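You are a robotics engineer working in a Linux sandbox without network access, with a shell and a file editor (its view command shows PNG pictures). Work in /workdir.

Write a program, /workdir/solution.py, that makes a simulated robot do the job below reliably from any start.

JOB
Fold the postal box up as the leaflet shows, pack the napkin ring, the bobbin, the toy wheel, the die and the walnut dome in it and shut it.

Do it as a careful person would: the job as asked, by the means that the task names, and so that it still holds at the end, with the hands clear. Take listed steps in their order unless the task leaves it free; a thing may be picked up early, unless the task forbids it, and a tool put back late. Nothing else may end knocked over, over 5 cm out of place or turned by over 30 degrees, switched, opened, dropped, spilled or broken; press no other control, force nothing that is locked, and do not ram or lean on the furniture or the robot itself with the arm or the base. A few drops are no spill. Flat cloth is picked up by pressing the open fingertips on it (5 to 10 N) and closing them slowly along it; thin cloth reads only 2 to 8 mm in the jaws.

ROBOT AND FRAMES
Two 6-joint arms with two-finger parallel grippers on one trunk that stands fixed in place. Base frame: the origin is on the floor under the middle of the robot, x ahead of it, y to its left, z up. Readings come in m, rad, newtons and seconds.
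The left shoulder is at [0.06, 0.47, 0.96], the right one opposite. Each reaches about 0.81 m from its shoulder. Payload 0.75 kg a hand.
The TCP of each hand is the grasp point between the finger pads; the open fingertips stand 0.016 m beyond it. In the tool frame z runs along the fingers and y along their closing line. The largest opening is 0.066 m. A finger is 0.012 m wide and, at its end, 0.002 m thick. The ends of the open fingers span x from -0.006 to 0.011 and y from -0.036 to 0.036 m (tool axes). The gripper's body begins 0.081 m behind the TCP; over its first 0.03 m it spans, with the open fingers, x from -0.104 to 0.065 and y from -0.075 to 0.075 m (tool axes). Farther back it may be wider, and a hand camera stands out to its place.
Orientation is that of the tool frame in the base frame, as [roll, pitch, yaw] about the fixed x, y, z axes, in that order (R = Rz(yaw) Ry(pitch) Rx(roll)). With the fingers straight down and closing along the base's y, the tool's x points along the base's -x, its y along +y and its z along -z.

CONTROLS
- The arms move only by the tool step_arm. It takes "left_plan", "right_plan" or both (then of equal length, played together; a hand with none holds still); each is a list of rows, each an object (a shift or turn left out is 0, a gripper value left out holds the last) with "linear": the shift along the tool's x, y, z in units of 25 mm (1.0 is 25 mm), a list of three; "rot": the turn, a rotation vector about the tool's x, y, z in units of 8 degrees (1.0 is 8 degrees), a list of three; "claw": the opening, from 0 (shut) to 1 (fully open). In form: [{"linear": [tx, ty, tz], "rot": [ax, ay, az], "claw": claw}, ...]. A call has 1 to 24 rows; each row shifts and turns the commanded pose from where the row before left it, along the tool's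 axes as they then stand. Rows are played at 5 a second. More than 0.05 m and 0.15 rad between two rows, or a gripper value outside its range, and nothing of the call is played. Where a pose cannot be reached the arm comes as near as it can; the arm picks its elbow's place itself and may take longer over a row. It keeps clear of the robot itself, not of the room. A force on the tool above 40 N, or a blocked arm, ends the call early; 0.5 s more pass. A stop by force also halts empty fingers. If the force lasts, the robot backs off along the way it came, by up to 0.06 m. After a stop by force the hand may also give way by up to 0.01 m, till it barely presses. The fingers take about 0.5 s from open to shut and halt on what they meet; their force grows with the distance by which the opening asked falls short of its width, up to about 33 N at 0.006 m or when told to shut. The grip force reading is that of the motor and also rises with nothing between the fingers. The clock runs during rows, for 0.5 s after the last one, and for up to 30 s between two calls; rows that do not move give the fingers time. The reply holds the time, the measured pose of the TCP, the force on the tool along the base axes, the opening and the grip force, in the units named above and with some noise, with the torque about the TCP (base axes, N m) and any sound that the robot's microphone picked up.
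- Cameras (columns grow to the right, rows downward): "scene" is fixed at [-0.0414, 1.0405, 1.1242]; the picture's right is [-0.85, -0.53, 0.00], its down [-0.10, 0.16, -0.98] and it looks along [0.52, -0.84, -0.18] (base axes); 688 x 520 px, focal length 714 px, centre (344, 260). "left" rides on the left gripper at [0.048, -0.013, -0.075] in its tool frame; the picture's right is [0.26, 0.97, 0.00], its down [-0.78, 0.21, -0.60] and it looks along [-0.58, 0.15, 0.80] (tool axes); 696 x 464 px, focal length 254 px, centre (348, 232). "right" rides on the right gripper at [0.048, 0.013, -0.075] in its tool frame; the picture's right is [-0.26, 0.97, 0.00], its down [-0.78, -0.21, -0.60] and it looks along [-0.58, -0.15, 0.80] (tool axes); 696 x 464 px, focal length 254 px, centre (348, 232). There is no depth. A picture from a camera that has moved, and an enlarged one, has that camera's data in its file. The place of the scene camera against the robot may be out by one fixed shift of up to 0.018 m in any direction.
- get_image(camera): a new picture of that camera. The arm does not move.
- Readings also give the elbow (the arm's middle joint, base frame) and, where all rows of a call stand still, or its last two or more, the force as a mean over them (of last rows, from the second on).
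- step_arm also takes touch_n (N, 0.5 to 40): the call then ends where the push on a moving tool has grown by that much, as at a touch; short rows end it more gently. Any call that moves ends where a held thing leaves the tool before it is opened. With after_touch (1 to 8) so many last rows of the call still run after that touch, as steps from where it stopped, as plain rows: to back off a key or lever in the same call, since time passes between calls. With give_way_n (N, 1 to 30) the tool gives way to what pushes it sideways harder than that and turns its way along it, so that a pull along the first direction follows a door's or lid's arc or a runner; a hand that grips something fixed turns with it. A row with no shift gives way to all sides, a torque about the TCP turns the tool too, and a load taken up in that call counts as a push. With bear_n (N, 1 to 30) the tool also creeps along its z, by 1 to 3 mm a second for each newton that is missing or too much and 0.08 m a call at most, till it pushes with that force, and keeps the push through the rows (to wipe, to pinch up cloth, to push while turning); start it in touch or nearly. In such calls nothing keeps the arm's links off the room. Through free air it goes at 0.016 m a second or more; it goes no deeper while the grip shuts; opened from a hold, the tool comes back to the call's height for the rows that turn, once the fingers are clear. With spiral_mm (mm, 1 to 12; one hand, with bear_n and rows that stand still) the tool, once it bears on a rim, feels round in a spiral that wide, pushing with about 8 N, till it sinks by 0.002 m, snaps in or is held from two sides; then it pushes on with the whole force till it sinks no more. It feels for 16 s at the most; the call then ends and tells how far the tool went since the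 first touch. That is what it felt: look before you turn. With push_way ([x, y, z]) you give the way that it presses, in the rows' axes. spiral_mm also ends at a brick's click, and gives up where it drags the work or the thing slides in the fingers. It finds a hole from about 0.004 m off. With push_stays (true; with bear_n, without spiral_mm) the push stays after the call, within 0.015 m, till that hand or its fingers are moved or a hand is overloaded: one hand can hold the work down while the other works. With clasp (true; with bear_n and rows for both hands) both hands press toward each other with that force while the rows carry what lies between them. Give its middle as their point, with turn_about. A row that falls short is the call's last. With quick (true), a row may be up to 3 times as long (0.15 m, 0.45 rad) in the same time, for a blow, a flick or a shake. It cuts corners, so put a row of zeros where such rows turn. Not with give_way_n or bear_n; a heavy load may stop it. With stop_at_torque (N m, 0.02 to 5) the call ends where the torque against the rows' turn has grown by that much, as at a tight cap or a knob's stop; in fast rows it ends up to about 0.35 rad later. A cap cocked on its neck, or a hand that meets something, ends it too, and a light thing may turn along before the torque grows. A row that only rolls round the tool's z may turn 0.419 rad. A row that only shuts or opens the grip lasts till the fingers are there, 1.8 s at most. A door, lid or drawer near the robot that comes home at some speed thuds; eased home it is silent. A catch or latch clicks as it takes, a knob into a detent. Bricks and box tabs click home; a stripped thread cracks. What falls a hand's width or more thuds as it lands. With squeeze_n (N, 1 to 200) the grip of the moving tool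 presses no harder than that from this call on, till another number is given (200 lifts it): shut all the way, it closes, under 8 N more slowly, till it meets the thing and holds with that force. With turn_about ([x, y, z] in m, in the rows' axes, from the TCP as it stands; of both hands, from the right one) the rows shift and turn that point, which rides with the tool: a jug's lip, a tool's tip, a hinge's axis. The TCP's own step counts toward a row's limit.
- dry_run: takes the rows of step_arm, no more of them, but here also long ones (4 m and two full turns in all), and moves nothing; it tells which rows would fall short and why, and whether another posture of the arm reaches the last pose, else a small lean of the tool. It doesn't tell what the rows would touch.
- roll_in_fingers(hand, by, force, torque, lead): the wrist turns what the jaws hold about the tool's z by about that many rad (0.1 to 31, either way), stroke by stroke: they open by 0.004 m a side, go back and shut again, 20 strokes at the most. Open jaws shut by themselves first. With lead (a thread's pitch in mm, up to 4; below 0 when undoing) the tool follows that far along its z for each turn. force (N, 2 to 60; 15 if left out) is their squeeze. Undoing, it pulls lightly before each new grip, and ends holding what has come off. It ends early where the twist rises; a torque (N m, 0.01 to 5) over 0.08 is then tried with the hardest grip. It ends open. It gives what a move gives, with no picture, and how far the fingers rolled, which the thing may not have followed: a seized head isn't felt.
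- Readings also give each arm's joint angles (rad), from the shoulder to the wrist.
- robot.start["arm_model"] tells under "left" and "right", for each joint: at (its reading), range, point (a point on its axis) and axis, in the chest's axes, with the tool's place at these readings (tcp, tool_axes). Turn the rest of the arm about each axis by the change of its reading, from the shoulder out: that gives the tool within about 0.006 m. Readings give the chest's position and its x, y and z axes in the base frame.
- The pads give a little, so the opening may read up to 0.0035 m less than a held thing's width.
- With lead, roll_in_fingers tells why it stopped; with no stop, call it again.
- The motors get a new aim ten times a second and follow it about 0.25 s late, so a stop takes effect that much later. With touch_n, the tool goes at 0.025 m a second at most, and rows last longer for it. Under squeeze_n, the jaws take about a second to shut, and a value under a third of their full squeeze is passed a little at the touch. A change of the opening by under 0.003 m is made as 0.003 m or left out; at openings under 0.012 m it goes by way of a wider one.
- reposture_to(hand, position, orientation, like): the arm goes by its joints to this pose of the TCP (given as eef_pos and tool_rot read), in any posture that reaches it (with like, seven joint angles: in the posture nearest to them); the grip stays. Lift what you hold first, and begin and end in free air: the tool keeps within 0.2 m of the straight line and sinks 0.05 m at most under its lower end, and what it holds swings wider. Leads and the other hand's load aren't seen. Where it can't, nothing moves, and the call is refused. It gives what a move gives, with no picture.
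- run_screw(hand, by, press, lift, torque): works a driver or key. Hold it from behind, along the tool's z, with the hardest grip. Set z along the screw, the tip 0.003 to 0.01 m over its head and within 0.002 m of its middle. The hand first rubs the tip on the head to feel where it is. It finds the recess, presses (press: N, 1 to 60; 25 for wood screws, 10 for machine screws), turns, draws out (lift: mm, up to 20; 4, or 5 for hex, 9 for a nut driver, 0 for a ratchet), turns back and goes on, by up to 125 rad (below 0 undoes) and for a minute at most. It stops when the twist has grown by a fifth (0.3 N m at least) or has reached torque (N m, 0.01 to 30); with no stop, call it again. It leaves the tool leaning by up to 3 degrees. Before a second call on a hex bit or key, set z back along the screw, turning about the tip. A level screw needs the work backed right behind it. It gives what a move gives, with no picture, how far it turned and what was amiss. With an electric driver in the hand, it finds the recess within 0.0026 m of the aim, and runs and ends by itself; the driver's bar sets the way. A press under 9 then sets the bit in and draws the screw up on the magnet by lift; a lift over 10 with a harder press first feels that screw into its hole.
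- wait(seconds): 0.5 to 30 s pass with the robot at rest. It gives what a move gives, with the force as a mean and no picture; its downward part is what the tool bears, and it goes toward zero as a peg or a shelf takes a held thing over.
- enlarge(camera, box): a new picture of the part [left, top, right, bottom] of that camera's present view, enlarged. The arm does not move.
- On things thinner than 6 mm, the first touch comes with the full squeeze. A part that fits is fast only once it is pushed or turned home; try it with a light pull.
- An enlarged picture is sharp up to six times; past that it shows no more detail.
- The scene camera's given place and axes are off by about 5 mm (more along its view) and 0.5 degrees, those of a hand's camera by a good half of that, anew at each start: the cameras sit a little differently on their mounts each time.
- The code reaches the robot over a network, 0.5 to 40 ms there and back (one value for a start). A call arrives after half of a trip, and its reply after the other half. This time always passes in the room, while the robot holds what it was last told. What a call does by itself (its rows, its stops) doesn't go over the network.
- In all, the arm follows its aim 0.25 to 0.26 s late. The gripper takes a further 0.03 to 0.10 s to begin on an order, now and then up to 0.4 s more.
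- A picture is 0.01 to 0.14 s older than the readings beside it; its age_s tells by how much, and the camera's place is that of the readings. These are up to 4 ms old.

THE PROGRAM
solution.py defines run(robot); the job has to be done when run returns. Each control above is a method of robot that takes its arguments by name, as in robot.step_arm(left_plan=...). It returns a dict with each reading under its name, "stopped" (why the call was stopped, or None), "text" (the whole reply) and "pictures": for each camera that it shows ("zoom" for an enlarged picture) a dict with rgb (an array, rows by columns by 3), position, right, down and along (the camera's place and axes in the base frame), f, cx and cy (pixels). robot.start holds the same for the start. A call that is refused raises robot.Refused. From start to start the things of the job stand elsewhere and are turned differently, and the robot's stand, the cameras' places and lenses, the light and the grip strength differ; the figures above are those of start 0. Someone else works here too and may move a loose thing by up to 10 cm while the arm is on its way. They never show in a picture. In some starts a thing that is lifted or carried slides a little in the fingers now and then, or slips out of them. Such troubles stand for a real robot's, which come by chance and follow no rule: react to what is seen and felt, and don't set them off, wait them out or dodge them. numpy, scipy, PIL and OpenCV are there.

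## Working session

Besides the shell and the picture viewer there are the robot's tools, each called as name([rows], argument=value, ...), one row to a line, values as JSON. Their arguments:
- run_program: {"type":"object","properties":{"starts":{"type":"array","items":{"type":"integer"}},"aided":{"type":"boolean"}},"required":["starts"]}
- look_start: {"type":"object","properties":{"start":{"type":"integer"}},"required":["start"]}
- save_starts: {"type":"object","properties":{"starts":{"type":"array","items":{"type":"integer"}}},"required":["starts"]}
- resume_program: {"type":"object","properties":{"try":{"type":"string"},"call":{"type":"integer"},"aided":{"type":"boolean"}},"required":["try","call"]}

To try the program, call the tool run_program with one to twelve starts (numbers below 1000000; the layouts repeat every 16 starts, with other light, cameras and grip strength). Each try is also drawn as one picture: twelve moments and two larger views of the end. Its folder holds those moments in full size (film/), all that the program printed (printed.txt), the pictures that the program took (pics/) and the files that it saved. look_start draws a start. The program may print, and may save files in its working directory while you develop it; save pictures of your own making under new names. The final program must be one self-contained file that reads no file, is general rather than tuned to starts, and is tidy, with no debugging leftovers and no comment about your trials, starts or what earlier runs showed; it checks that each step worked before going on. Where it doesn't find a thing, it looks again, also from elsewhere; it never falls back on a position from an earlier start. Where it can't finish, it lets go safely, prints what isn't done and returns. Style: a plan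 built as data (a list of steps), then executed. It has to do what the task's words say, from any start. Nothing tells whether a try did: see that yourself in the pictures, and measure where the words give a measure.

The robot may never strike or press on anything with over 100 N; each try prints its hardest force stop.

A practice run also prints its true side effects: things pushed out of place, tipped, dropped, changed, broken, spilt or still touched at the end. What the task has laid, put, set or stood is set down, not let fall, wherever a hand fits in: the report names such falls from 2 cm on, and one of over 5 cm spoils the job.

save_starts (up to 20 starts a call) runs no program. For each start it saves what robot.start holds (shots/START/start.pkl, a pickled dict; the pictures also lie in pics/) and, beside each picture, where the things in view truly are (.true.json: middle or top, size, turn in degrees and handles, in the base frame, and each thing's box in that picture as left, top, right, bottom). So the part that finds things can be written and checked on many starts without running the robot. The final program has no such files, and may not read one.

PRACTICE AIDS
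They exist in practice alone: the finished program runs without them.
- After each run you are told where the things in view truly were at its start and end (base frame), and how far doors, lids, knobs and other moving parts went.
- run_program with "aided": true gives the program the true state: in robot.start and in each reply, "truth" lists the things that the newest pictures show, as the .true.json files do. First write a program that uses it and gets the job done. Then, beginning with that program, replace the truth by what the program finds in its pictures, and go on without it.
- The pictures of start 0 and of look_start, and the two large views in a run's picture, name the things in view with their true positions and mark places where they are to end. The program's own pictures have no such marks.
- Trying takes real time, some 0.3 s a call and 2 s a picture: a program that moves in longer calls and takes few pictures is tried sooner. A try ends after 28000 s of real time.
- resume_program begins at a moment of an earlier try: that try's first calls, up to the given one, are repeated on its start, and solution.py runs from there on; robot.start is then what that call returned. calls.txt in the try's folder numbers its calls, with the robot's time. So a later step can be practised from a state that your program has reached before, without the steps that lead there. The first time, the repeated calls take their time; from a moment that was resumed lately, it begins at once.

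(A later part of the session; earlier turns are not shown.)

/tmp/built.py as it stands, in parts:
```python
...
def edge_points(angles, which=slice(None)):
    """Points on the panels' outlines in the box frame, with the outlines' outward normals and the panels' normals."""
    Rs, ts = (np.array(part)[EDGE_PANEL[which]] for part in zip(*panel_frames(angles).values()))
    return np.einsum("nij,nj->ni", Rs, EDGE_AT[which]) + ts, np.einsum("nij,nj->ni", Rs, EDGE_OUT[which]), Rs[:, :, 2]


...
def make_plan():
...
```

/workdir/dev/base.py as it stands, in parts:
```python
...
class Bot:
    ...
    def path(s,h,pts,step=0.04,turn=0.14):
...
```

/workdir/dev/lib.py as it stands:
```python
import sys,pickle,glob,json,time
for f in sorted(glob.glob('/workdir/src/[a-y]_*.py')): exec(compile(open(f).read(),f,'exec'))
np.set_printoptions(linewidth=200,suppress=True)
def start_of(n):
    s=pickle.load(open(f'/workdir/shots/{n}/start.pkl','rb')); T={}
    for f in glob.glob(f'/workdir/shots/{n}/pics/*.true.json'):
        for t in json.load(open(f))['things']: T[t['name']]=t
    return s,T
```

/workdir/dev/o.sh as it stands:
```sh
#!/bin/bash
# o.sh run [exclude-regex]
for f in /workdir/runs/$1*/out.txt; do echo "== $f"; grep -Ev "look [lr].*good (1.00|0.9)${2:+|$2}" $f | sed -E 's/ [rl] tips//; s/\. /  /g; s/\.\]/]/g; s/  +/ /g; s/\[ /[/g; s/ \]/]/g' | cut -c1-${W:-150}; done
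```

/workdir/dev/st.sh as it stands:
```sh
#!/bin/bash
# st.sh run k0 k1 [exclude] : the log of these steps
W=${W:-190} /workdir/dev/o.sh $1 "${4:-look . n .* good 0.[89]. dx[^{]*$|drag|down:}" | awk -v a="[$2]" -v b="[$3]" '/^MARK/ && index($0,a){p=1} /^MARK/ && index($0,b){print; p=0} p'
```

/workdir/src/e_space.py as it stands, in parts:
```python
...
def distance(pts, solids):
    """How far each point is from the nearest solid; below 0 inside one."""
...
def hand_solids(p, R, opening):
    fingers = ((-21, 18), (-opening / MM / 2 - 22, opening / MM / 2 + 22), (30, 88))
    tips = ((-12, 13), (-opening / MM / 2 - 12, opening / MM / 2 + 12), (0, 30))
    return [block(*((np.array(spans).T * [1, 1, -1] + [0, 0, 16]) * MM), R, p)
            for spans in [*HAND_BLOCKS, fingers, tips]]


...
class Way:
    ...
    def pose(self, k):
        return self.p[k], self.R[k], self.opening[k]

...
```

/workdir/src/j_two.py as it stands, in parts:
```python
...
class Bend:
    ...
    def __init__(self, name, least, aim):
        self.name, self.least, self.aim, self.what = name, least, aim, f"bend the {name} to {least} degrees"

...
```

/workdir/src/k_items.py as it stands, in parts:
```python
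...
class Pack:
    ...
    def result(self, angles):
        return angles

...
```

```bash
cd /workdir && cat src/l_plan.py
```

```text
# ---------------------------------------------------------------- where the box has to lie for each step

ENOUGH = 0.15                                                   # the least score at which a way is taken


def fitness(way, hand, places, world, solids):
    """How well a hand can go a way with the box at each place; 1 is ample room in the joints and all round."""
    t, B = box_frame(places)
    fit = np.full(len(places), -1.0)
    wrists = placed(way.p - 0.2 * way.R[..., 2], t, B) - shoulder(hand)
    i = np.flatnonzero((wrists ** 2).sum(2).max(1) < 0.602 ** 2)
    if len(i):
        p, R = placed(way.p, t[i], B[i]), B[i, None] @ way.R
        q = inverse(hand, p, R)
        fit[i] = np.minimum(joint_margin(q) / 0.12, -distance(placed(way.support, t[i], B[i]), [world.table]).max(1) / 0.012)
        p, R, q, i = (part[fit[i] > 0] for part in (p, R, q, i))
    if len(i):
        gaps = np.minimum(distance(placed(way.outline, t[i], B[i]), solids).min(1),
                          distance(link_points(hand, q, p, R), solids).min((1, 2)) - 0.035)
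        fit[i] = np.minimum(fit[i], gaps / 0.015)
    return np.minimum(fit, 1.3) - way.cost


def best_ways(ways, places, world, solids):
    """For each place the best score, and the numbers of that way, of its hand and of the other hand's ways."""
    front = int(level(world.place[2]) @ (shoulder("right") - shoulder("left")) > 0)
    best, choice, known = np.full(len(places), -1.0), np.zeros((len(places), 4), int), {}
    for k in np.argsort([way.cost for way in ways]):
        way = ways[k]
        if not all(len(suit) for _, suit in way.helpers):
            continue
        for h in {None: (0, 1), "left": (0,), "right": (1,), "front": (front,), "back": (1 - front,)}[way.role]:
            i = np.flatnonzero(best < 1.3 - way.cost)
            score, picked = fitness(way, HANDS[h], places[i], world, solids), np.tile([k, h, 0, 0], (len(i), 1))
            for n, (holders, suit) in enumerate(way.helpers):
                if (h, n) not in known:
                    known[h, n] = np.array([fitness(other, HANDS[1 - h], places, world, solids) for other in holders])
                scores = known[h, n][suit][:, i]
                score, picked[:, 2 + n] = np.minimum(score, scores.max(0)) + 0.01 * score, suit[scores.argmax(0)]
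            better = score > best[i]
            best[i[better]], choice[i[better]] = score[better], picked[better]
    return best, choice


def chosen(ways, choice):
    way = ways[choice[0]]
    way.hand, way.holders = HANDS[choice[1]], [holders[k] for (holders, _), k in zip(way.helpers, choice[2:])]
    for holder in way.holders:
        holder.hand = HANDS[1 - choice[1]]
    return way


def card_points(angles):
    """Points along the card's cut edges and over its panels, box frame."""
    frames = panel_frames(angles)
    grid = np.array(list(product(np.arange(-320, 180, 30), np.arange(-120, 121, 30)))) * MM
    return np.vstack([edge_points(angles, slice(None, None, 6))[0]] + [
        grid[inside(PANELS[name]["poly"], grid)] @ R[:, :2].T + t for name, (R, t) in frames.items()])


def lying(stages, places, world):
    """How well the card lies at each place, at all these angles: clear of what stands round it, its base on the table."""
    t, B = box_frame(places)
    over = distance(placed(np.c_[PANELS["base"]["poly"], np.zeros(4)], t, B), [world.table]).max(1)
    pts = np.unique(np.vstack([card_points(angles) for angles in stages]).round(4), axis=0)
    return np.minimum(distance(placed(pts, t, B), world.fixed).min(1) / 0.012, 0.95 - over / 0.07)


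def stages_of(step, angles):
    """The card's angles before a step, half way and after it."""
    after = step.result(angles)
    return [angles, {name: (angles[name] + after[name]) / 2 for name in angles}, after]


def low_points(angles, ways=()):
    """Where the card and the hands come as low as the things stand, box frame."""
    pts = np.vstack([card_points(angles), *(way.outline for way in ways)])
    return pts[pts[:, 2] < 0.042]


class Planner:
    """Chooses a place of the box for each step, gets it there, and clears the things out of its way."""

    def __init__(self, world):
        self.world, self.known, self.tables, self.reaches = world, {}, {}, {}
        self.passed_on, self.failed = set(), []
        centre, axes_of, half, _ = world.table

        def grid(margin, *steps):
            spans = (np.arange(margin - size, size - margin, step) for size, step in zip(half, steps))
            return centre[:2] + np.array(list(product(*spans))) @ axes_of[:2, :2].T

        square = np.arctan2(*axes_of[1::-1, 0])
        square += np.pi * (abs(wrap(square - world.place[2])) > np.pi / 2)
        headings = {round(wrap(square + a * DEG - world.place[2]) / (4 * DEG)) for a in (-20, -10, 0, 10, 20)}
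        places = np.array([(*spot, world.place[2] + k * 4 * DEG) for spot in grid(0.05, 0.02, 0.012) for k in headings])
        far = np.array([np.linalg.norm(places[:, :2] - shoulder(hand)[:2], axis=1) for hand in HANDS])
        near = (far.min(0) < 0.7) & (far.max(0) < 0.9)
        self.places = places[near & (lying([dict.fromkeys(NAMES[1:], 90 * DEG)], places, world) > 0.45)]
        spots = grid(0.04, 0.02, 0.02)
        free = distance(np.c_[spots, np.full(len(spots), TABLE + 0.045)], world.fixed) > 0.045
        self.spots = spots[free & (np.linalg.norm(spots - world.place[:2] - 0.25 * level(square)[:2], axis=1) < 0.45)]

    def ways(self, step, angles):
        key = step, *(round(a / (6 * DEG)) for a in angles.values())
            self.known[key] = step.ways(angles)
            for way in self.known[key]:
                way.cost += sum(0.15 for failed, R in self.failed if failed is step and np.abs(way.R[1] - R).max() < 0.08)

    def distrust(self, step, way):
        """Prefer other ways to one that has failed."""
        self.failed.append((step, way.R[1]))
        self.known, self.tables = ({key: value for key, value in kept.items() if key[0] is not step}
                                   for kept in (self.known, self.tables))

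    def scores(self, step, angles, places, slack=0.0):
        """The step's ways, with the best score and the choice among them at each place."""
        ways, lies = self.ways(step, angles), lying(stages_of(step, angles), places, self.world) + slack
        score, choice = np.full(len(lies), -1.0), np.zeros((len(lies), 4), int)
        if isinstance(step, Pack):
            score = step.scores(self.world, ways, angles, places) if step.name in self.world.items else lies
        else:
            score[lies > 0], choice[lies > 0] = best_ways(ways, places[lies > 0], self.world, self.world.fixed)
        return ways, np.minimum(score, lies), choice

    def room_left(self, ways, choice, angles, places, names):
        """How far the card and the hand stay from each of these things, at each place."""
        t, B = box_frame(places)
        at = np.einsum("kni,nij->nkj", np.array([self.world.items[name] for name in names]).reshape(-1, 1, 3) - t, B)
        gaps = cKDTree(low_points(angles)[:, :2]).query(at[..., :2])[0]
        for k in np.unique(choice[:, 0]):
            pts, i = ways[k].outline[ways[k].outline[:, 2] < 0.042, :2], choice[:, 0] == k
            gaps[i] = np.minimum(gaps[i], cKDTree(pts).query(at[i, :, :2])[0])
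        return gaps

    def route(self, steps, stuck=(), drags=0):
        """For each step a place of the box, the way that suits there, the card's angles and the cost."""
        world, places, names = self.world, np.vstack([self.world.place, self.places]), list(self.world.items)
        moved = np.array(list(product((0, 1), repeat=len(names))), bool).reshape(2 ** len(names), -1)
        value = (0.4 * moved.sum(1) ** 2 + moved @ [50 * (name in stuck) for name in names])[:, None]
        apart, spin = cdist(places[:, :2], places[:, :2]), cdist(places[:, 2:], places[:, 2:])
        efforts = np.where(spin <= 1.8 * apart, 0.8 + 2 * apart + spin, 30).astype("f4") * ~np.eye(len(places), dtype=bool)
        last = np.zeros(1, int)
        angles, stages, stay, loaded = world.angles, [], True, bool(world.packed)
        for step in steps:
            key = step, *(at.tobytes() for at in world.items.values() if isinstance(step, Pack))
            if key not in self.tables:
                self.tables[key] = angles, *self.scores(step, angles, self.places)
            planned, ways, score, choice = self.tables[key]
            here = self.scores(step, planned if stages else angles, places[:1], 0.5) if stay else (ways, [-1], choice[:1])
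            score, choice, stay = np.r_[here[1], score], np.vstack([here[2], choice]), here[1][0] > ENOUGH
            i = np.flatnonzero(score >= min(ENOUGH, score.max()))
            cost = np.where(score[i] > ENOUGH, (1.3 - np.minimum(score[i], 1.3)) ** 3, 20)
            gaps = np.vstack([self.room_left(w, choice[k], angles, places[k], names) + slack
                              for w, k, slack in ((here[0], i[i == 0], 0.008), (ways, i[i > 0], 0))])
            moving = efforts[i][:, last] * np.float32(1 + loaded + max(drags - 1, 0) * (not stages))
            before = np.array([(moving + row).argmin(1) for row in value.astype("f4")])
            value = np.take_along_axis(value, before, 1) + moving[np.arange(len(i)), before]
            value += cost + 40 * (~moved @ (gaps < 0.04).T)
            stages.append((i, before, cost, (here[0], ways), choice, angles))
            angles, last = step.result(angles), i
            if isinstance(step, Pack):
                moved, loaded = moved | (np.array(names) == step.name), True
        (subset, k), route = np.unravel_index(value.argmin(), value.shape), []
        for i, before, cost, ways, choice, angles in stages[::-1]:
            route.insert(0, (places[i[k]], ways[int(i[k] > 0)], choice[i[k]], angles, cost[k]))
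            k = before[subset, k]
        return route

    def taken(self, route):
        """The table's ground that the card and the low parts of the hands need along a route."""
        last = self.world.place
        pts = [placed(low_points(self.world.angles), *box_frame(last))]
        for place, ways, choice, angles, _ in route:
            pts.append(placed(low_points(angles, [ways[choice[0]]]), *box_frame(place)))
            between = np.linspace(last, place, int(np.linalg.norm((place - last)[:2]) / 0.03) + 2)[1:-1]
            pts += list(placed(low_points(angles), *box_frame(between)))
            last = place
        return cKDTree(np.vstack(pts)[:, :2])

    def reach(self, hand, lean):
        """How well a hand, at a lean, can hold a thing on each spot of the bare table."""
        if (hand, lean) not in self.reaches:
            p, R = holding("walnut dome", self.spots, lean, YAWS)
            score = np.minimum(joint_margin(inverse(hand, p, R)[..., None, :]) / 0.12, 1.3)
            i, j = np.nonzero(score > 0)
            score[i, j] = np.minimum(score[i, j], distance(placed(CORNERS, p[i, j], R[j]), self.world.fixed).min(1) / 0.02)
            self.reaches[hand, lean] = score.max(1) - (lean / 75) ** 2
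        return self.reaches[hand, lean]

    def free_spots(self, name, ground):
        others = np.array([at[:2] for other, at in self.world.items.items() if other != name] + [(9, 9)])
        return (np.linalg.norm(self.spots[:, None] - others, axis=2).min(1) > 0.068) & (ground.query(self.spots)[0] > 0.048)

    def stand(self, name, merit, onward):
        """Stand a thing on the spot of the highest merit that it can be brought to and taken on from."""
        world, best = self.world, (0, None)
        options, was = picks(world, name), world.items[name]
        can = np.max([np.minimum(score.max(), self.reach(*key)) for key, (score, _) in options.items()] + [0 * merit], 0)
        merit = np.where((can > 0) & (merit > 0), merit + np.minimum(can, 0.6), 0) - np.linalg.norm(self.spots - was[:2], axis=1)
        for k in np.argsort(-merit)[:40]:
            choice = merit[k] > 0 and best[0] < 0.5 and transport(world, name, options, self.spots[k])
            if choice:
                world.items[name] = np.r_[self.spots[k], choice[4]]
                best = max(best, (min(choice[0], onward()), k), key=lambda option: option[0])
                world.items[name] = was
        return best[1] is not None and carry(world, name, self.spots[best[1]])

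    def park(self, name, route, packing):
        """Stand a thing off a route's ground, best where it is handy for packing, or else where the other hand can take it."""
        def easily():
            now = max((score.max() - abs(lean) / 150 for (_, lean), (score, _) in picks(self.world, name).items()), default=0)
            return max(now / 5, min(now, self.scores(packing[0], packing[1][3], packing[1][0][None])[1][0]))

        ground = self.taken(route)
        keys, free = list(product(HANDS, LEANS)), self.free_spots(name, ground)
        handy = np.max([self.reach(*key) - abs(key[1]) / 100 for key in keys], 0) * free
        if self.stand(name, handy, easily):
            return True
        if name in self.passed_on:
            return False
        self.passed_on.add(name)
        tried = picks(self.world, name)
        onward = np.max([np.minimum(self.reach(*key), np.minimum(self.reach(*key), handy).max())
                         for key in keys if key not in tried] + [0 * handy], 0)
        return self.stand(name, onward * self.free_spots(name, self.taken([])), easily)

    def bring_nearer(self, name, to):
        """Stand a thing where a hand can take it on to a place in the box."""
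        def onward():
            return (transport(world, name, picks(world, name), to, floor) or [0])[0]

        world, floor = self.world, TABLE + 2 * HALF
        merit = np.max([np.minimum(self.reach(hand, lean), hold_scores(
            world, hand, name, to, lean, YAWS, ITEMS[name][0] * MM + 0.008, floor).max()) for hand, lean in product(HANDS, LEANS)], 0)
        return self.stand(name, merit * self.free_spots(name, self.taken([])), onward)

    def drag(self, to):
        """Press both fingertips on the card and slide it to a place, or as far that way as a hand can, if any can."""
        world, ways = self.world, []
        start, walls = world.place.copy(), panel_solids(world.angles, 5 * MM)
        held = [item_solid(name, np.r_[world.point_in_box(np.r_[at[:2], 0])[:2]], HALF) for name, at in world.packed.items()]
        spots = [(u, v) for u in (0, 35, -35) for v in (0, 35, -35)]
        if bend(world.angles, "back wall") < 3:
            spots += [(-180, 0), (-240, 0)]
        for (u, v), yaw, lean, opening in product(spots, range(0, 360, 45), (0, 15, -15, 30, -30, 42, -42), (56, 8)):
            if opening > 8 or held:
                R = axes(-UP, level(yaw * DEG)) @ turn(Y_ * lean * DEG)
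                at = np.array([u, v, 1.5 + 4.8 * abs(sin(lean))]) * MM
                pose = at - R @ TIP, R, opening * MM
                tips = [at * [1, 1, 0] + s * R[:, 1] * opening * MM / 2 for s in (1, -1)]
                way = Way([raised(pose, 0.06), pose], (lean / 60) ** 2 + np.hypot(u + 40, v) / 900 + (opening < 56) / 4, tips)
                if way.room(walls, walls + held) > 0:
                    ways.append(way)
        across = world.table[1][:2, 1]
        sideways = np.r_[across * ((to - start)[:2] @ across), 0]
        for corner in (to, start + sideways, to - sideways):
            path = np.linspace(start, corner, 7)
            lies = lying([world.angles], path, world)
            if lies.min() > min(lies[0], lies[-1], 0.6) - 0.2 and np.linalg.norm((corner - start)[:2]) > 0.01:
                break
        else:
            path = np.linspace(start, to, 7)
        solids = world.fixed + [item_solid(*item) for item in world.items.items()]
        scores = np.array([[np.minimum.accumulate(fitness(way, hand, path, world, solids)) for hand in HANDS] for way in ways])
        if not ways or scores[..., 1].max() <= ENOUGH:
            return False
        merit = np.where(scores > ENOUGH, scores + np.arange(7), -1)[..., 1:]
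        k, h, far = np.unravel_index(merit.argmax(), merit.shape)
        self.slide(ways[k], world.arms[HANDS[h]], path[far + 1])
        return True

    def slide(self, way, arm, end):
        world, start = self.world, self.world.place.copy()
        world.rest(HANDS[arm.hand == "left"])
        world.travel(arm.hand, world.to_base(way.pose(0)))
        world.look(arm.hand)
        if np.linalg.norm((world.place - start)[:2]) > 0.025:
            return
        start = world.place.copy()
        pose = world.to_base(way.pose(1))
        arm.move([raised(pose, 10 * MM)], step=12 * MM, free=True)
        arm.move([pose], step=4 * MM, rest=0)
        arm.bear(pose, 12)
        first, length = arm.tip(), np.linalg.norm((end - start)[:2])
        pull = np.r_[unit((end - start)[:2]), 0] * 4
        for part in np.array_split(np.linspace(start, end, int(length / 0.01) + 5)[1:], int(length / 0.06) + 1):
            arm.press([(t + B @ way.p[1], B @ way.R[1]) for t, B in zip(*box_frame(part))], 12, step=14 * MM, shove=pull)
            note(world, arm, "drag")
        share = (arm.tip() - first)[:2] @ (end - start)[:2] / length ** 2
        p, R = arm.pose()
        arm.move([(p + UP * 0.015, R), (p + UP * 0.08, R, OPEN)], step=15 * MM)
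        world.shift(start + (end - start) * np.clip(share, 0, 1.1))
        world.disturbed(4 * MM + 0.05 * length, 3 * DEG)
        world.inspect(arm.hand)

    def prepare(self, steps):
        """Make the first of these steps possible, and give the way to do it."""
        world, stuck, drags = self.world, set(), 0
        for _ in range(16):
            route = self.route(steps, stuck, drags)
            if not drags and (route[0][0] != world.place).any():            # go by the card's angles as they have turned out
                self.tables = {key: table for key, table in self.tables.items()
                               if key[0] is not steps[0] or table[1] is self.ways(steps[0], world.angles)}
                route = self.route(steps, stuck)
            place, ways, choice, _, cost = route[0]
            report(world, route)
            if cost > 10:
                raise Failed("there is no place for the box where the hands can do this")
            now, moving = self.taken(route[:1]), (place != world.place).any()
            in_way = [name for name, at in world.items.items() if now.query(at[:2])[0] < 0.03 + 0.008 * moving
                      and name not in stuck and (moving or not isinstance(steps[0], Pack))]
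            if in_way:
                in_way.sort(key=lambda name: -max((score.max() for score, _ in picks(world, name).values()), default=0))
                packing = {step.name: (step, stage) for step, stage in zip(steps, route) if isinstance(step, Pack)}
                stuck = set() if any(self.park(name, route, packing[name]) for name in in_way) else stuck | set(in_way)
            elif not moving:
                return chosen(ways, choice)
            elif self.drag(place):
                drags += 1
            else:
                ways, score, choice = self.scores(steps[0], world.angles, world.place[None], 0.5)
                if score[0] <= 0:
                    raise Failed("no hand can slide the box")
                return chosen(ways, choice[0])
        raise Failed("the box could not be brought into place")
```

```bash
cd /workdir && cat > /tmp/clr.py <<'E'
import sys; sys.path.insert(0,'/workdir/dev')
from lib import *
ang=dict.fromkeys(NAMES[1:],0.0)
for k,step in enumerate(make_plan()[:21]):
    if isinstance(step,Fold):
        ways=step.ways(ang)
        skip=CARRIED[step.name]
        pts=edge_points(ang,~np.isin(EDGE_PANEL,skip))[0]; pts=pts[pts[:,2]>6*MM]
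        res={}
        for w in ways:
            c=min(distance(pts,hand_solids(*w.pose(j))[:5]).min() for j in range(len(w.p))) if len(pts) else 1
            res.setdefault((w.most,abs(w.jaws.lean)),[]).append(round(c/MM))
        print(k,step.what,len(ways))
        for m in sorted({a for a,b in res}): print('    ',m,{b:(min(v),max(v),len(v)) for (a,b),v in res.items() if a==m})
    ang=step.result(ang)
E
OMP_NUM_THREADS=1 python /tmp/clr.py; dev/st.sh 103_start4 14 15
```

```text
0 fold the right side to 24 degrees 114
     34 {0: (1000, 1000, 6), 10: (1000, 1000, 12), 20: (1000, 1000, 12), 30: (1000, 1000, 12)}
     39 {0: (1000, 1000, 6), 10: (1000, 1000, 12), 20: (1000, 1000, 12), 30: (1000, 1000, 12)}
     44 {0: (1000, 1000, 6), 10: (1000, 1000, 12), 20: (1000, 1000, 12)}
1 fold the right side to 55 degrees 114
     34 {0: (1000, 1000, 6), 10: (1000, 1000, 12), 20: (1000, 1000, 12), 30: (1000, 1000, 12)}
     39 {0: (1000, 1000, 6), 10: (1000, 1000, 12), 20: (1000, 1000, 12), 30: (1000, 1000, 12)}
     44 {0: (1000, 1000, 6), 10: (1000, 1000, 12), 20: (1000, 1000, 12)}
2 fold the right side to 84 degrees 126
     30 {0: (1000, 1000, 6), 10: (1000, 1000, 12), 20: (1000, 1000, 12), 30: (1000, 1000, 12)}
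     35 {0: (1000, 1000, 6), 10: (1000, 1000, 12), 20: (1000, 1000, 12), 30: (1000, 1000, 12)}
     40 {0: (1000, 1000, 6), 10: (1000, 1000, 12), 20: (1000, 1000, 12), 30: (1000, 1000, 12)}
3 fold the left side to 24 degrees 114
     34 {0: (31, 31, 6), 10: (31, 31, 12), 20: (32, 32, 12), 30: (32, 32, 12)}
     39 {0: (20, 20, 6), 10: (20, 20, 12), 20: (21, 21, 12), 30: (21, 21, 12)}
     44 {0: (8, 8, 6), 10: (9, 9, 12), 20: (9, 9, 12)}
4 fold the left side to 55 degrees 114
     34 {0: (29, 29, 6), 10: (29, 29, 12), 20: (30, 30, 12), 30: (30, 30, 12)}
     39 {0: (18, 18, 6), 10: (19, 19, 12), 20: (19, 19, 12), 30: (19, 19, 12)}
     44 {0: (7, 7, 6), 10: (7, 7, 12), 20: (8, 8, 12)}
5 fold the left side to 84 degrees 126
     30 {0: (26, 26, 6), 10: (27, 27, 12), 20: (27, 27, 12), 30: (27, 27, 12)}
     35 {0: (17, 17, 6), 10: (17, 17, 12), 20: (18, 18, 12), 30: (18, 18, 12)}
     40 {0: (6, 6, 6), 10: (7, 7, 12), 20: (8, 8, 12), 30: (8, 8, 12)}
10 fold the inner wall to 16 degrees 14
     34 {0: (20, 20, 2), 10: (10, 10, 2)}
     39 {0: (14, 14, 2), 10: (7, 7, 2)}
     44 {0: (9, 9, 2), 10: (3, 6, 4)}
12 fold the inner wall to 74 degrees 16
     30 {0: (23, 23, 2), 10: (16, 19, 4), 20: (8, 8, 2)}
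     35 {0: (20, 20, 2), 10: (12, 14, 4), 20: (5, 5, 2)}
15 fold the right lid wing to 50 degrees 114
     34 {0: (30, 89, 6), 10: (31, 91, 12), 20: (16, 96, 12), 30: (7, 104, 9)}
     39 {0: (23, 89, 6), 10: (24, 91, 12), 20: (16, 97, 12), 30: (7, 104, 9)}
     44 {0: (23, 89, 6), 10: (16, 91, 12), 20: (16, 97, 12), 30: (7, 85, 6)}
16 fold the right lid wing to 88 degrees 78
     30 {0: (33, 89, 6), 10: (31, 91, 12), 20: (15, 96, 12), 30: (7, 104, 9)}
     35 {0: (28, 89, 6), 10: (25, 91, 12), 20: (15, 96, 12), 30: (7, 104, 9)}
17 fold the left lid wing to 50 degrees 90
     34 {0: (22, 22, 6), 10: (22, 22, 12), 20: (16, 23, 12), 30: (7, 23, 9)}
     39 {0: (12, 12, 6), 10: (13, 13, 12), 20: (13, 13, 12), 30: (7, 14, 9)}
     44 {20: (3, 5, 6), 30: (4, 7, 6)}
18 fold the left lid wing to 88 degrees 78
     30 {0: (24, 24, 6), 10: (25, 25, 12), 20: (15, 25, 12), 30: (7, 26, 9)}
     35 {0: (16, 16, 6), 10: (16, 16, 12), 20: (15, 17, 12), 30: (7, 17, 9)}
19 fold the lid flap to 25 degrees 94
     34 {0: (26, 27, 6), 10: (13, 25, 12), 20: (3, 17, 10), 30: (-1, 9, 10)}
     39 {0: (23, 26, 6), 10: (12, 25, 12), 20: (10, 15, 8), 30: (1, 3, 4)}
     44 {0: (19, 20, 6), 10: (11, 23, 12), 20: (6, 11, 8)}
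20 fold the lid flap to 50 degrees 78
     30 {0: (27, 30, 6), 10: (14, 27, 12), 20: (7, 22, 12), 30: (4, 12, 10)}
     35 {0: (27, 27, 6), 10: (13, 25, 12), 20: (4, 18, 10), 30: (0, 11, 10)}
MARK 525 1108s 1226s [14] lock the front wall
 route from [0.108 0.328] 37 -> here left cost 0.43 score 0.89 {'tilt': -45} (1, -36)
 T 530 {front wall: 21}
 536 pin: [-19.5 -0.4 1.6] [-21.8 0.9 1.6] lag [0.6 -0.2 0.9] F [-3 -2 22] w 2.7/4.0 sq 0
 540 wedged: [119.1 -0.4 6.8] [72.6 -0.3 53.3] lag [-0.7 0.3 -2.2] F [1 -4 -2] w 65.7/66.0 sq 0
 541 sweep 40: [104.4 -0.3 19.8] [57.9 -0.3 66.8] lag [4.6 0.3 0.9] F [3 -10 -8] w 66.1/66.0 sq 0
 542 sweep 68: [95.4 1.4 26.6] [48.4 1.6 73.1] lag [3.4 -1.4 2.2] F [5 -9 -7] w 66.1/66.0 sq 0
 543 sweep 83: [89.2 2.8 28.1] [42.5 2.5 74.9] lag [2.4 -2.5 2.4] F [4 -4 -5] w 66.1/66.0 sq 0
 544 sweep 87: [88 2.6 28] [41.3 2.4 74.8] lag [1.6 -2.3 2.6] F [6 -3 -6] w 66.1/66.0 sq 0
 544 upright: [88 2.6 28] [41.3 2.4 74.8] lag [1.6 -2.3 2.6] F [6 -3 -6] w 66.1/66.0 sq 0
 545 roll 72: [87.5 0.8 34] [53.8 1.5 65.9] lag [1.6 -1.1 -3.1] F [4 9 3] w 46.4/46.4 sq 2
 546 roll 78: [88.5 -0.2 29.8] [52.8 -0.1 59.4] lag [1 0.1 0.7] F [4 0 -1] w 46.4/45.3 sq 1
 547 roll 91: [93.6 -1.5 29.8] [56.9 -1.6 52.1] lag [-4.3 1.4 0.8] F [2 -7 -4] w 42.9/42.4 sq 0
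 548 roll 104: [95.4 -1.2 30.9] [58.1 -1.6 46.1] lag [-5.6 1.3 -0.3] F [1 1 -1] w 40.3/39.2 sq 1
 550 roll 116: [92.6 -1.4 33.5] [57.6 -1.6 42] lag [-3.4 1.4 -2.7] F [1 -0 2] w 36.1/35.9 sq 1
 551 roll 128: [90.3 -1.8 35.7] [56.6 -1.9 38.4] lag [-0.4 1.7 -4.9] F [2 10 9] w 33.8/32.3 sq 3
 552 roll 140: [88 1.7 27.1] [59.2 1.7 24.6] lag [1.4 -1.7 3.5] F [0 6 3] w 28.9/28.6 sq 1
 553 roll 152: [86.7 0.6 23.7] [63.6 0.8 21.6] lag [2 -0.7 1.5] F [-1 1 4] w 23.2/24.3 sq 0
 554 roll 168: [86.3 -0.4 22.5] [67 -0.4 20.9] lag [3.9 0.3 -2.7] F [-4 -2 7] w 19.4/17.1 sq 8
 T 557 {inner wall: 133, wall top: 27, front wall: 91, right front ear: 90, left front ear: 90, right side: 90, left side: 90}
 563 pin: [81.7 -62.1 48.7] [81.4 -62.7 48.3] lag [1.6 0.3 1.5] F [-7 1 24] w 0.8/4.0 sq 0
 563 pressed: [90.5 -3.4 20.4] [73 -3.2 18.9] lag [1.3 0.2 -0.7] F [-1 -1 5] w 17.5/17.1 sq 3
 564 pressed: [90.7 -3.6 19.4] [77.9 -3.5 18.4] lag [-1.3 0.4 0] F [-1 -1 6] w 12.9/9.5 sq 14
 566 more: [81.7 -62.2 46.6] [81.5 -62.8 46.2] lag [1.5 0.4 3.6] F [-5 -1 24] w 0.8/4.0 sq 0
 566 pressed: [93 -0.6 13.4] [78.9 -0.5 12.2] lag [-2.8 -2.4 6] F [1 1 2] w 14.1/14.0 sq 1
 567 pressed: [92.7 -0.4 12.6] [83.7 -0.3 11.8] lag [-5 -2.6 6.6] F [2 2 4] w 9.1/6.0 sq 16
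 569 more: [76.8 -62.9 33.5] [76.3 -64.1 32.8] lag [6.2 1.4 16.8] F [-4 1 15] w 1.5/4.0 sq 0
 569 pressed: [93.5 0.3 12.2] [79.2 0.5 11] lag [-3.2 -3.3 7.2] F [1 3 4] w 14.4/14.0 sq 2
 570 pressed: [92.9 0.1 11.8] [81.9 0.1 10.9] lag [-4.2 -3 7.5] F [1 1 3] w 11.0/9.5 sq 10
 572 more: [79.1 -62.1 33.8] [78.3 -63.9 32.6] lag [4.2 0.9 16.8] F [-8 -1 12] w 2.3/4.0 sq 0
 T 578 {inner wall: 88, right front ear: 88, wall top: 28, right side: 86, front wall: 52, left front ear: 88, left side: 85, box: (0.304, -0.162, 39.0, 0)}
```

```bash
cd /workdir && for r in runs/10[03]_start* runs/099* runs/098*; do echo "== $r"; awk '/^MARK/{p=0} /^MARK.*\[1[0-4]\]/{p=1} p' $r/out.txt | grep -E "MARK|wall top|click|Trying" | sed -E 's/(right|left) (front|back) ear: -?[0-9]+,? ?//g; s/(right|left) side: [0-9]+,? ?//g; s/box: \([^)]*\),? ?//; s/^MARK [0-9]+ [0-9]+s [0-9]+s +//; s/ +T [0-9]+ //; s/ doubt.*//; s/fold the inner wall to/F/; s/bend the/B/; s/degrees//; s/inner wall/i/g; s/wall top/t/g; s/front wall/f/g; s/SOUND ([0-9]+).*/CLICK \1/' | grep -v "look" | tr -d '\n' | tr -s ' ' | cut -c1-330; echo; done
```

```text
== runs/100_start4
[11] B i to 40 {t: 17, }{i: 10, t: 32, f: 2}{i: 28, t: 35, f: 0, }{i: 68, t: 26}{i: 100, t: 19}{i: 76, t: 25}{i: 55, t: 21}{i: 40, t: 17} [12] F 74 {i: 56, t: 20} [13] end

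== runs/103_start0

== runs/103_start10
[10] F 16 {i: -2, t: 16} {i: 0, t: 25, } [11] B i to 40 {f: 1, t: 24, }{i: 35, t: 22} [12] F 74 {i: 48, t: 27} {t: 26}{i: 72, t: 29} [13] B f to 13 {i: 69, t: 26} [14] lock the f{i: 121, f: 90, t: 46, } CLICK 561{t: 82, i: 97, f: 89}

== runs/103_start11
[10] F 16 {i: -1, t: 15} {i: 0, t: 26, } [11] B i to 40 {t: 24, }{lid: 0, i: 35, t: 22} [12] F 74 {i: 49, t: 27} [13] B f to 13 [14] lock the f{i: 116, f: 90, t: 50, } CLICK 546{t: 83, i: 96, f: 89, }

== runs/103_start12
[10] F 16 {t: 11} {i: 3, t: 19} [11] B i to 40 {i: 40, t: 17} [12] F 74 {i: 55, t: 22, } [13] B f to 13 [14] lock the f{i: 122, f: 90, t: 44, } CLICK 522{t: 79, i: 100, f: 89, }

== runs/103_start13

== runs/103_start14

== runs/103_start15

== runs/103_start2

== runs/103_start4
[10] F 16 {t: 2, i: 22, } [11] B i to 40 [12] F 74 {t: 3, f: 1} {t: 1, i: 27, } {i: 40, t: 3} {i: 88, t: 10, f: 1} [13] B f to 13 [14] lock the f{i: 133, t: 27, f: 91, }{i: 88, t: 28, f: 52, } 

== runs/103_start6
[10] F 16 {i: 18, t: 4} [11] B i to 40 [12] F 74 {i: 51, t: 5, f: 1}{i: 68, t: 4, f: 0, } {i: 87, t: 10, f: 1} [13] B f to 13 {i: 85, t: 9, } [14] lock the f{i: 130, t: 33, f: 91, } CLICK 511{t: 81, i: 98, f: 89, }

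== runs/103_start8

== runs/103_start9

== runs/099_start1
[10] F 16 {i: 13, t: 3} {i: 27, t: 4, } [11] B i to 40 [12] F 74 {i: 46, t: 6, f: 1} {t: 5}{i: 85, t: 9} [13] B f to 13 {t: 8} [14] lock the f{i: 130, f: 91, t: 34, } CLICK 552{t: 79, i: 100, f: 89, }

== runs/099_start3
[10] F 16 {t: 12, } {i: 5, t: 15, } [11] B i to 40 {i: 32, t: 21} [12] F 74 {i: 53, t: 23, } [13] B f to 13 {t: 24} [14] lock the f{t: 44, i: 122, f: 90, } CLICK 574{t: 83, i: 96, f: 89, }

== runs/099_start4
[10] F 16 {i: -1, t: 10} {t: 18} [11] B i to 40 {t: 17, }{i: 4, t: 51, f: 1} [12] F 74 {t: 70, f: 0, } {i: 10, t: 87, f: 1, } [13] B f to 13 {i: 9, t: 86} [14] lock the f{t: 97, i: 60, f: 88, }{i: 33, t: 81, f: 50, } {t: 94, i: 64, f: 88, }{i: 35, t: 80, f: 52, } {t: 96, i: 63, f: 88, }{i: 35, t: 80, f: 52, } {t: 92, i: 68, f: 8

== runs/099_start5
[10] F 16 {t: 6, } {t: 12, i: 3, } [11] B i to 40 [12] F 74 {i: 32, t: 16, f: 1}{i: 58, f: 0, t: 17, } [13] B f to 13 [14] lock the f{i: 126, t: 38, f: 90, } CLICK 648{t: 83, i: 96, f: 89, }

== runs/099_start6
[10] F 16 {i: 2, t: 15} [11] B i to 40 {i: 13, left lid wing: 0, t: 40} [12] F 74 {i: 15, t: 59} {t: 58}{i: 15, t: 83, } [13] B f to 13 {i: 14, t: 84} [14] lock the f{t: 94, i: 65, f: 88, }{i: 39, t: 76, f: 51, } {t: 88, i: 74, f: 88, }{i: 44, t: 72, f: 52, } {t: 86, i: 76, f: 88, }{i: 44, t: 72, f: 52, } {t: 87, i: 76, f: 88, }

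== runs/099_start7

== runs/098_start2
```

```bash
cd /workdir && awk '/^MARK/{p=0} /^MARK.*\[14\]/{p=1} p' runs/103_start4/out.txt | grep -vE "sweep|roll (7|9|10|11|12|14)" | cut -c1-200; for r in 103_start6 103_start10 103_start11 103_start12 099_start1; do echo == $r;  awk '/^MARK/{p=0} /^MARK.*\[14\]/{p=1} p' runs/$r/out.txt | awk '/roll 168/{p=1} p' | cut -c1-170 | head -12; done
```

```text
MARK 525 1108s 1226s  [14] lock the front wall
  route from [0.108 0.328] 37 -> here left cost 0.43 score 0.89 {'tilt': -45} (1, -36)
   T 530 {front wall: 21}
  530 look r n 44 good 0.95 dx [ 0.8 -1.2  0.1] err [4.5 1.1] -0.2 
 536 pin: r tips [-19.5 -0.4 1.6] [-21.8 0.9 1.6] lag [ 0.6 -0.2 0.9] F [-3. -2. 22.] w 2.7/4.0 sq 0
  537 look l n 103 good 1.00 dx [-0.1 -0.2  0.3] err [4.5 1.2] -0.2 {'front wall': (18, 21), 'wall top': (44, 10), 'inner wall': (55, 84)}
 540 wedged: l tips [119.1 -0.4 6.8] [72.6 -0.3 53.3] lag [-0.7 0.3 -2.2] F [ 1. -4. -2.] w 65.7/66.0 sq 0
 544 upright: l tips [88. 2.6 28. ] [41.3 2.4 74.8] lag [ 1.6 -2.3 2.6] F [ 6. -3. -6.] w 66.1/66.0 sq 0
 553 roll 152: l tips [86.7 0.6 23.7] [63.6 0.8 21.6] lag [ 2. -0.7 1.5] F [-1. 1. 4.] w 23.2/24.3 sq 0
 554 roll 168: l tips [86.3 -0.4 22.5] [67. -0.4 20.9] lag [ 3.9 0.3 -2.7] F [-4. -2. 7.] w 19.4/17.1 sq 8
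   T 557 {inner wall: 133, wall top: 27, front wall: 91, right front ear: 90, left front ear: 90, right side: 90, left side: 90}
  557 look r n 100 good 0.97 dx [-1.5 -2.7 -0. ] err [1.2 1.4] 0.5 
 563 pin: r tips [ 81.7 -62.1 48.7] [ 81.4 -62.7 48.3] lag [1.6 0.3 1.5] F [-7. 1. 24.] w 0.8/4.0 sq 0
 563 pressed: l tips [90.5 -3.4 20.4] [73. -3.2 18.9] lag [ 1.3 0.2 -0.7] F [-1. -1. 5.] w 17.5/17.1 sq 3
 564 pressed: l tips [90.7 -3.6 19.4] [77.9 -3.5 18.4] lag [-1.3 0.4 0. ] F [-1. -1. 6.] w 12.9/9.5 sq 14
 566 more: r tips [ 81.7 -62.2 46.6] [ 81.5 -62.8 46.2] lag [1.5 0.4 3.6] F [-5. -1. 24.] w 0.8/4.0 sq 0
 566 pressed: l tips [93. -0.6 13.4] [78.9 -0.5 12.2] lag [-2.8 -2.4 6. ] F [1. 1. 2.] w 14.1/14.0 sq 1
 567 pressed: l tips [92.7 -0.4 12.6] [83.7 -0.3 11.8] lag [-5. -2.6 6.6] F [2. 2. 4.] w 9.1/6.0 sq 16
 569 more: r tips [ 76.8 -62.9 33.5] [ 76.3 -64.1 32.8] lag [ 6.2 1.4 16.8] F [-4. 1. 15.] w 1.5/4.0 sq 0
 569 pressed: l tips [93.5 0.3 12.2] [79.2 0.5 11. ] lag [-3.2 -3.3 7.2] F [1. 3. 4.] w 14.4/14.0 sq 2
 570 pressed: l tips [92.9 0.1 11.8] [81.9 0.1 10.9] lag [-4.2 -3. 7.5] F [1. 1. 3.] w 11.0/9.5 sq 10
 572 more: r tips [ 79.1 -62.1 33.8] [ 78.3 -63.9 32.6] lag [ 4.2 0.9 16.8] F [-8. -1. 12.] w 2.3/4.0 sq 0
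   T 578 {inner wall: 88, right front ear: 88, wall top: 28, right side: 86, front wall: 52, left front ear: 88, left side: 85, box: (0.304, -0.162, 39.0, 0)}
  doubt 10.4  578 look l n 201 good 0.97 dx [-0.   4.3  0.1] err [2.7 0.2] -0.5 {'front wall': (49, 52), 'wall top': (57, 28), 'inner wall': (57, 88)}
== 103_start6
 495 roll 168: l tips [89.7 21.4 20. ] [72.2 21.4 18.5] lag [-0.3 0.5 -0.9] F [-0. 5. 5.] w 17.6/17.1 sq 7
   STOP 496 stopped in row 3 (left hand): the held thing left the tool; the commanded pose is now the measured one
   T 500 {inner wall: 130, wall top: 33, front wall: 91, right side: 90, left side: 90, box: (0.353, -0.076, 42.0, 0)}
  500 look r n 118 good 0.90 dx [-3.  -1.9 -0.3] err [-3.8 -1.5] 1.1 
 506 pin: r tips [ 82.8 -61.9 50.8] [ 82.6 -62.3 50.4] lag [0.5 0. 0. ] F [ 2. -1. 29.] w 0.6/4.0 sq 0
 506 pressed: l tips [90.2 20. 19.3] [73.6 19.9 17.6] lag [-5. 1.1 -0.2] F [ 1. -2. 3.] w 16.7/17.1 sq 6
 507 pressed: l tips [89.9 19.9 19.1] [78.5 19.7 18. ] lag [-7.4 1.3 -0.3] F [2. 3. 7.] w 11.5/9.5 sq 16
 509 more: r tips [ 81.3 -61.9 49.3] [ 81.1 -62.3 48.9] lag [1.9 0. 1.5] F [ 1. -1. 29.] w 0.6/4.0 sq 0
 509 pressed: l tips [90.5 20.9 16.4] [77.9 20.8 15.1] lag [-7.3 0.4 2.5] F [ 2. -1. 2.] w 12.7/14.0 sq 2
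 510 pressed: l tips [89.4 21. 16.1] [80.3 20.9 15.2] lag [-7.9 0.3 2.6] F [ 1. -0. 3.] w 9.1/6.0 sq 22
   SOUND 511 heard: click, click
 512 more: r tips [ 79.9 -61.5 47. ] [ 79.6 -62. 46.5] lag [ 3.3 -0.3 3.8] F [-8. 2. 25.] w 0.8/4.0 sq 0
== 103_start10
 546 roll 168: l tips [88.7 23. 17.6] [71.2 23.1 16. ] lag [ 0.7 -1.1 1.5] F [-1. -0. 3.] w 17.5/17.1 sq 2
   T 550 {inner wall: 121, front wall: 90, right front ear: 90, wall top: 46, left front ear: 90, right side: 89, left side: 89}
  550 look r n 153 good 0.97 dx [-2.7 -2.8 -0.2] err [ 2.5 -1.2] 0.8 
 556 pin: r tips [ 81.3 -62. 46.6] [ 80.9 -62.8 45.9] lag [2. 0.2 4.2] F [-4. 1. 25.] w 1.1/4.0 sq 0
 556 pressed: l tips [90.7 22.3 13.8] [73.4 22.5 12.2] lag [-2.1 -3.1 5.2] F [1. 1. 2.] w 17.3/17.1 sq 0
 557 pressed: l tips [89. 22.3 13.1] [78.2 22.3 12.2] lag [-3.7 -2.9 5.6] F [0. 1. 5.] w 10.9/9.5 sq 14
 559 more: r tips [ 81.2 -62.5 46.7] [ 80.9 -63.2 46. ] lag [2. 0.7 4.1] F [-7. 2. 26.] w 1.1/4.0 sq 0
 559 pressed: l tips [90.6 22.3 13.2] [76.9 22.3 12.1] lag [-3.8 -2.9 5.6] F [ 1. 0. -1.] w 13.7/14.0 sq 0
 560 pressed: l tips [88.7 22.3 13. ] [79.7 22.2 12.3] lag [-4.4 -2.9 5.6] F [ 1. -0. 1.] w 9.0/6.0 sq 20
   SOUND 561 heard: click, click
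 562 more: r tips [ 81.5 -62.1 45.9] [ 81.1 -63. 45. ] lag [1.7 0.5 5.1] F [-7. 1. 23.] w 1.3/4.0 sq 0
 562 pressed: l tips [91.4 21.5 13.8] [77.4 21.4 12.6] lag [-4.4 -2.1 5. ] F [1. 0. 0.] w 14.0/14.0 sq 0
== 103_start11
 535 roll 168: l tips [88. 21.9 19.3] [70.7 21.9 17.9] lag [ 1.2 0.1 -0.3] F [-1. -1. 4.] w 17.3/17.1 sq 1
   T 538 {inner wall: 116, front wall: 90, wall top: 50, right front ear: 90, left front ear: 90, right side: 87, left side: 88, box: (0.352, -0.072, 50.0, 0)}
  538 look r n 142 good 1.00 dx [-1.8 -2.2 -0.1] err [ 2.6 -3.9] -0.2 
 544 pin: r tips [ 81.5 -61. 46.9] [ 81. -62.1 45.8] lag [ 1.8 -0.6 4.1] F [-3. 1. 25.] w 1.6/4.0 sq 0
 544 pressed: l tips [90.9 21.4 14.8] [73.9 21.5 13.4] lag [-1.8 -1.2 4.1] F [-2. -1. 2.] w 17.1/17.1 sq 1
 545 pressed: l tips [89. 21.5 13.9] [79.2 21.4 13.1] lag [-3.5 -1.3 4.8] F [-0. -1. 3.] w 9.9/9.5 sq 8
   SOUND 546 heard: click, click
 547 more: r tips [ 81.2 -60.9 46.1] [ 80.7 -62. 45.1] lag [ 2.1 -0.7 4.9] F [-1. 1. 27.] w 1.6/4.0 sq 0
 547 pressed: l tips [91.4 22.2 13.5] [77.6 22.1 12.4] lag [-3.8 -2. 5.3] F [ 0. -1. 1.] w 13.9/14.0 sq 0
   T 555 {right side: 89, wall top: 83, inner wall: 96, front wall: 89, left side: 89}
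  doubt 0.8  555 look l n 197 good 0.99 dx [0.9 0.6 0.4] err [ 1.6 -2.8] -1.2 
== 103_start12
 508 roll 168: l tips [86.7 20.2 23.4] [68.7 20.2 22. ] lag [ 2.9 1.7 -4.4] F [-3. -3. 6.] w 18.0/17.1 sq 2
   T 512 {inner wall: 122, right front ear: 90, front wall: 90, wall top: 44, left front ear: 90, right side: 87, left side: 88}
  512 look r n 132 good 0.99 dx [-1.9  0.3 -0.1] err [-2.6 -1.8] 0.6 
   STOP 517 stopped in row 1 (left hand): the held thing left the tool; the commanded pose is now the measured one
 520 pin: r tips [ 81.5 -64.8 46.7] [ 81.1 -65.7 45.9] lag [1.9 3. 4.2] F [ 9. -3. 21.] w 1.2/4.0 sq 0
 520 pressed: l tips [90.9 23.9 14.7] [73.9 24. 13.2] lag [-0.3 -1.9 4.3] F [-1. 0. 2.] w 17.1/17.1 sq 1
   STOP 521 stopped in row 2 (left hand): the held thing left the tool; the commanded pose is now the measured one
   SOUND 522 heard: click, click
 523 pressed: l tips [88.5 24.3 14.2] [78.6 24.3 13.3] lag [ 0.1 -0. -0. ] F [ 0. 2. -0.] w 9.9/9.5 sq 2
   T 531 {wall top: 79, right side: 89, inner wall: 100, front wall: 89, left side: 89, box: (0.376, -0.079, 55.0, 0)}
  doubt 0.8  531 look l n 158 good 0.99 dx [ 1.  -1.   0.2] err [-1.8 -2.4] -0.0 
== 099_start1
 536 roll 168: l tips [85.8 23.9 17.4] [66.9 24.1 15.9] lag [ 4.2 -2. 1.6] F [-2. 4. 8.] w 19.0/17.1 sq 7
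   T 539 {inner wall: 130, front wall: 91, wall top: 34, right front ear: 90, left front ear: 90, right side: 90, left side: 90, left back ear: 89, box: (0.315, -0.128, 4
  539 look r n 151 good 0.95 dx [-3.6 -4.3 -0.2] err [2.  0.7] 0.4 
   STOP 544 stopped in row 1 (left hand): the held thing left the tool; the commanded pose is now the measured one
 547 pin: r tips [ 81.8 -62.6 49.3] [ 81.6 -63. 48.9] lag [1.5 0.7 1.4] F [ 6. 1. 21.] w 0.5/4.0 sq 0
 547 pressed: l tips [96. 20.5 8.4] [77.6 21.2 6.5] lag [-3.4 -3.7 10.7] F [-2. -3. -1.] w 18.5/17.1 sq 0
 548 pressed: l tips [92.6 20.6 8. ] [82.5 20.9 6.9] lag [-4.1 -3.6 10.8] F [-2. -2. -0.] w 10.1/9.5 sq 3
 550 more: r tips [ 80.7 -62.8 48. ] [ 80.6 -63.1 47.7] lag [2.5 0.8 2.6] F [ 2. 1. 22.] w 0.5/4.0 sq 0
 550 pressed: l tips [94.8 21.2 7.7] [80.5 21.7 6.2] lag [-4.3 -4.2 11.2] F [-1. -1. -1.] w 14.4/14.0 sq 0
 551 pressed: l tips [92.7 21.4 7.6] [83.4 21.6 6.6] lag [-4.6 -4.3 11.1] F [-1. -2. -0.] w 9.4/6.0 sq 13
   SOUND 552 heard: click, click
 553 more: r tips [ 80.4 -62. 47.5] [ 79.9 -63.2 46.4] lag [2.8 0.5 3.5] F [-2. 1. 16.] w 1.7/4.0 sq 0
```

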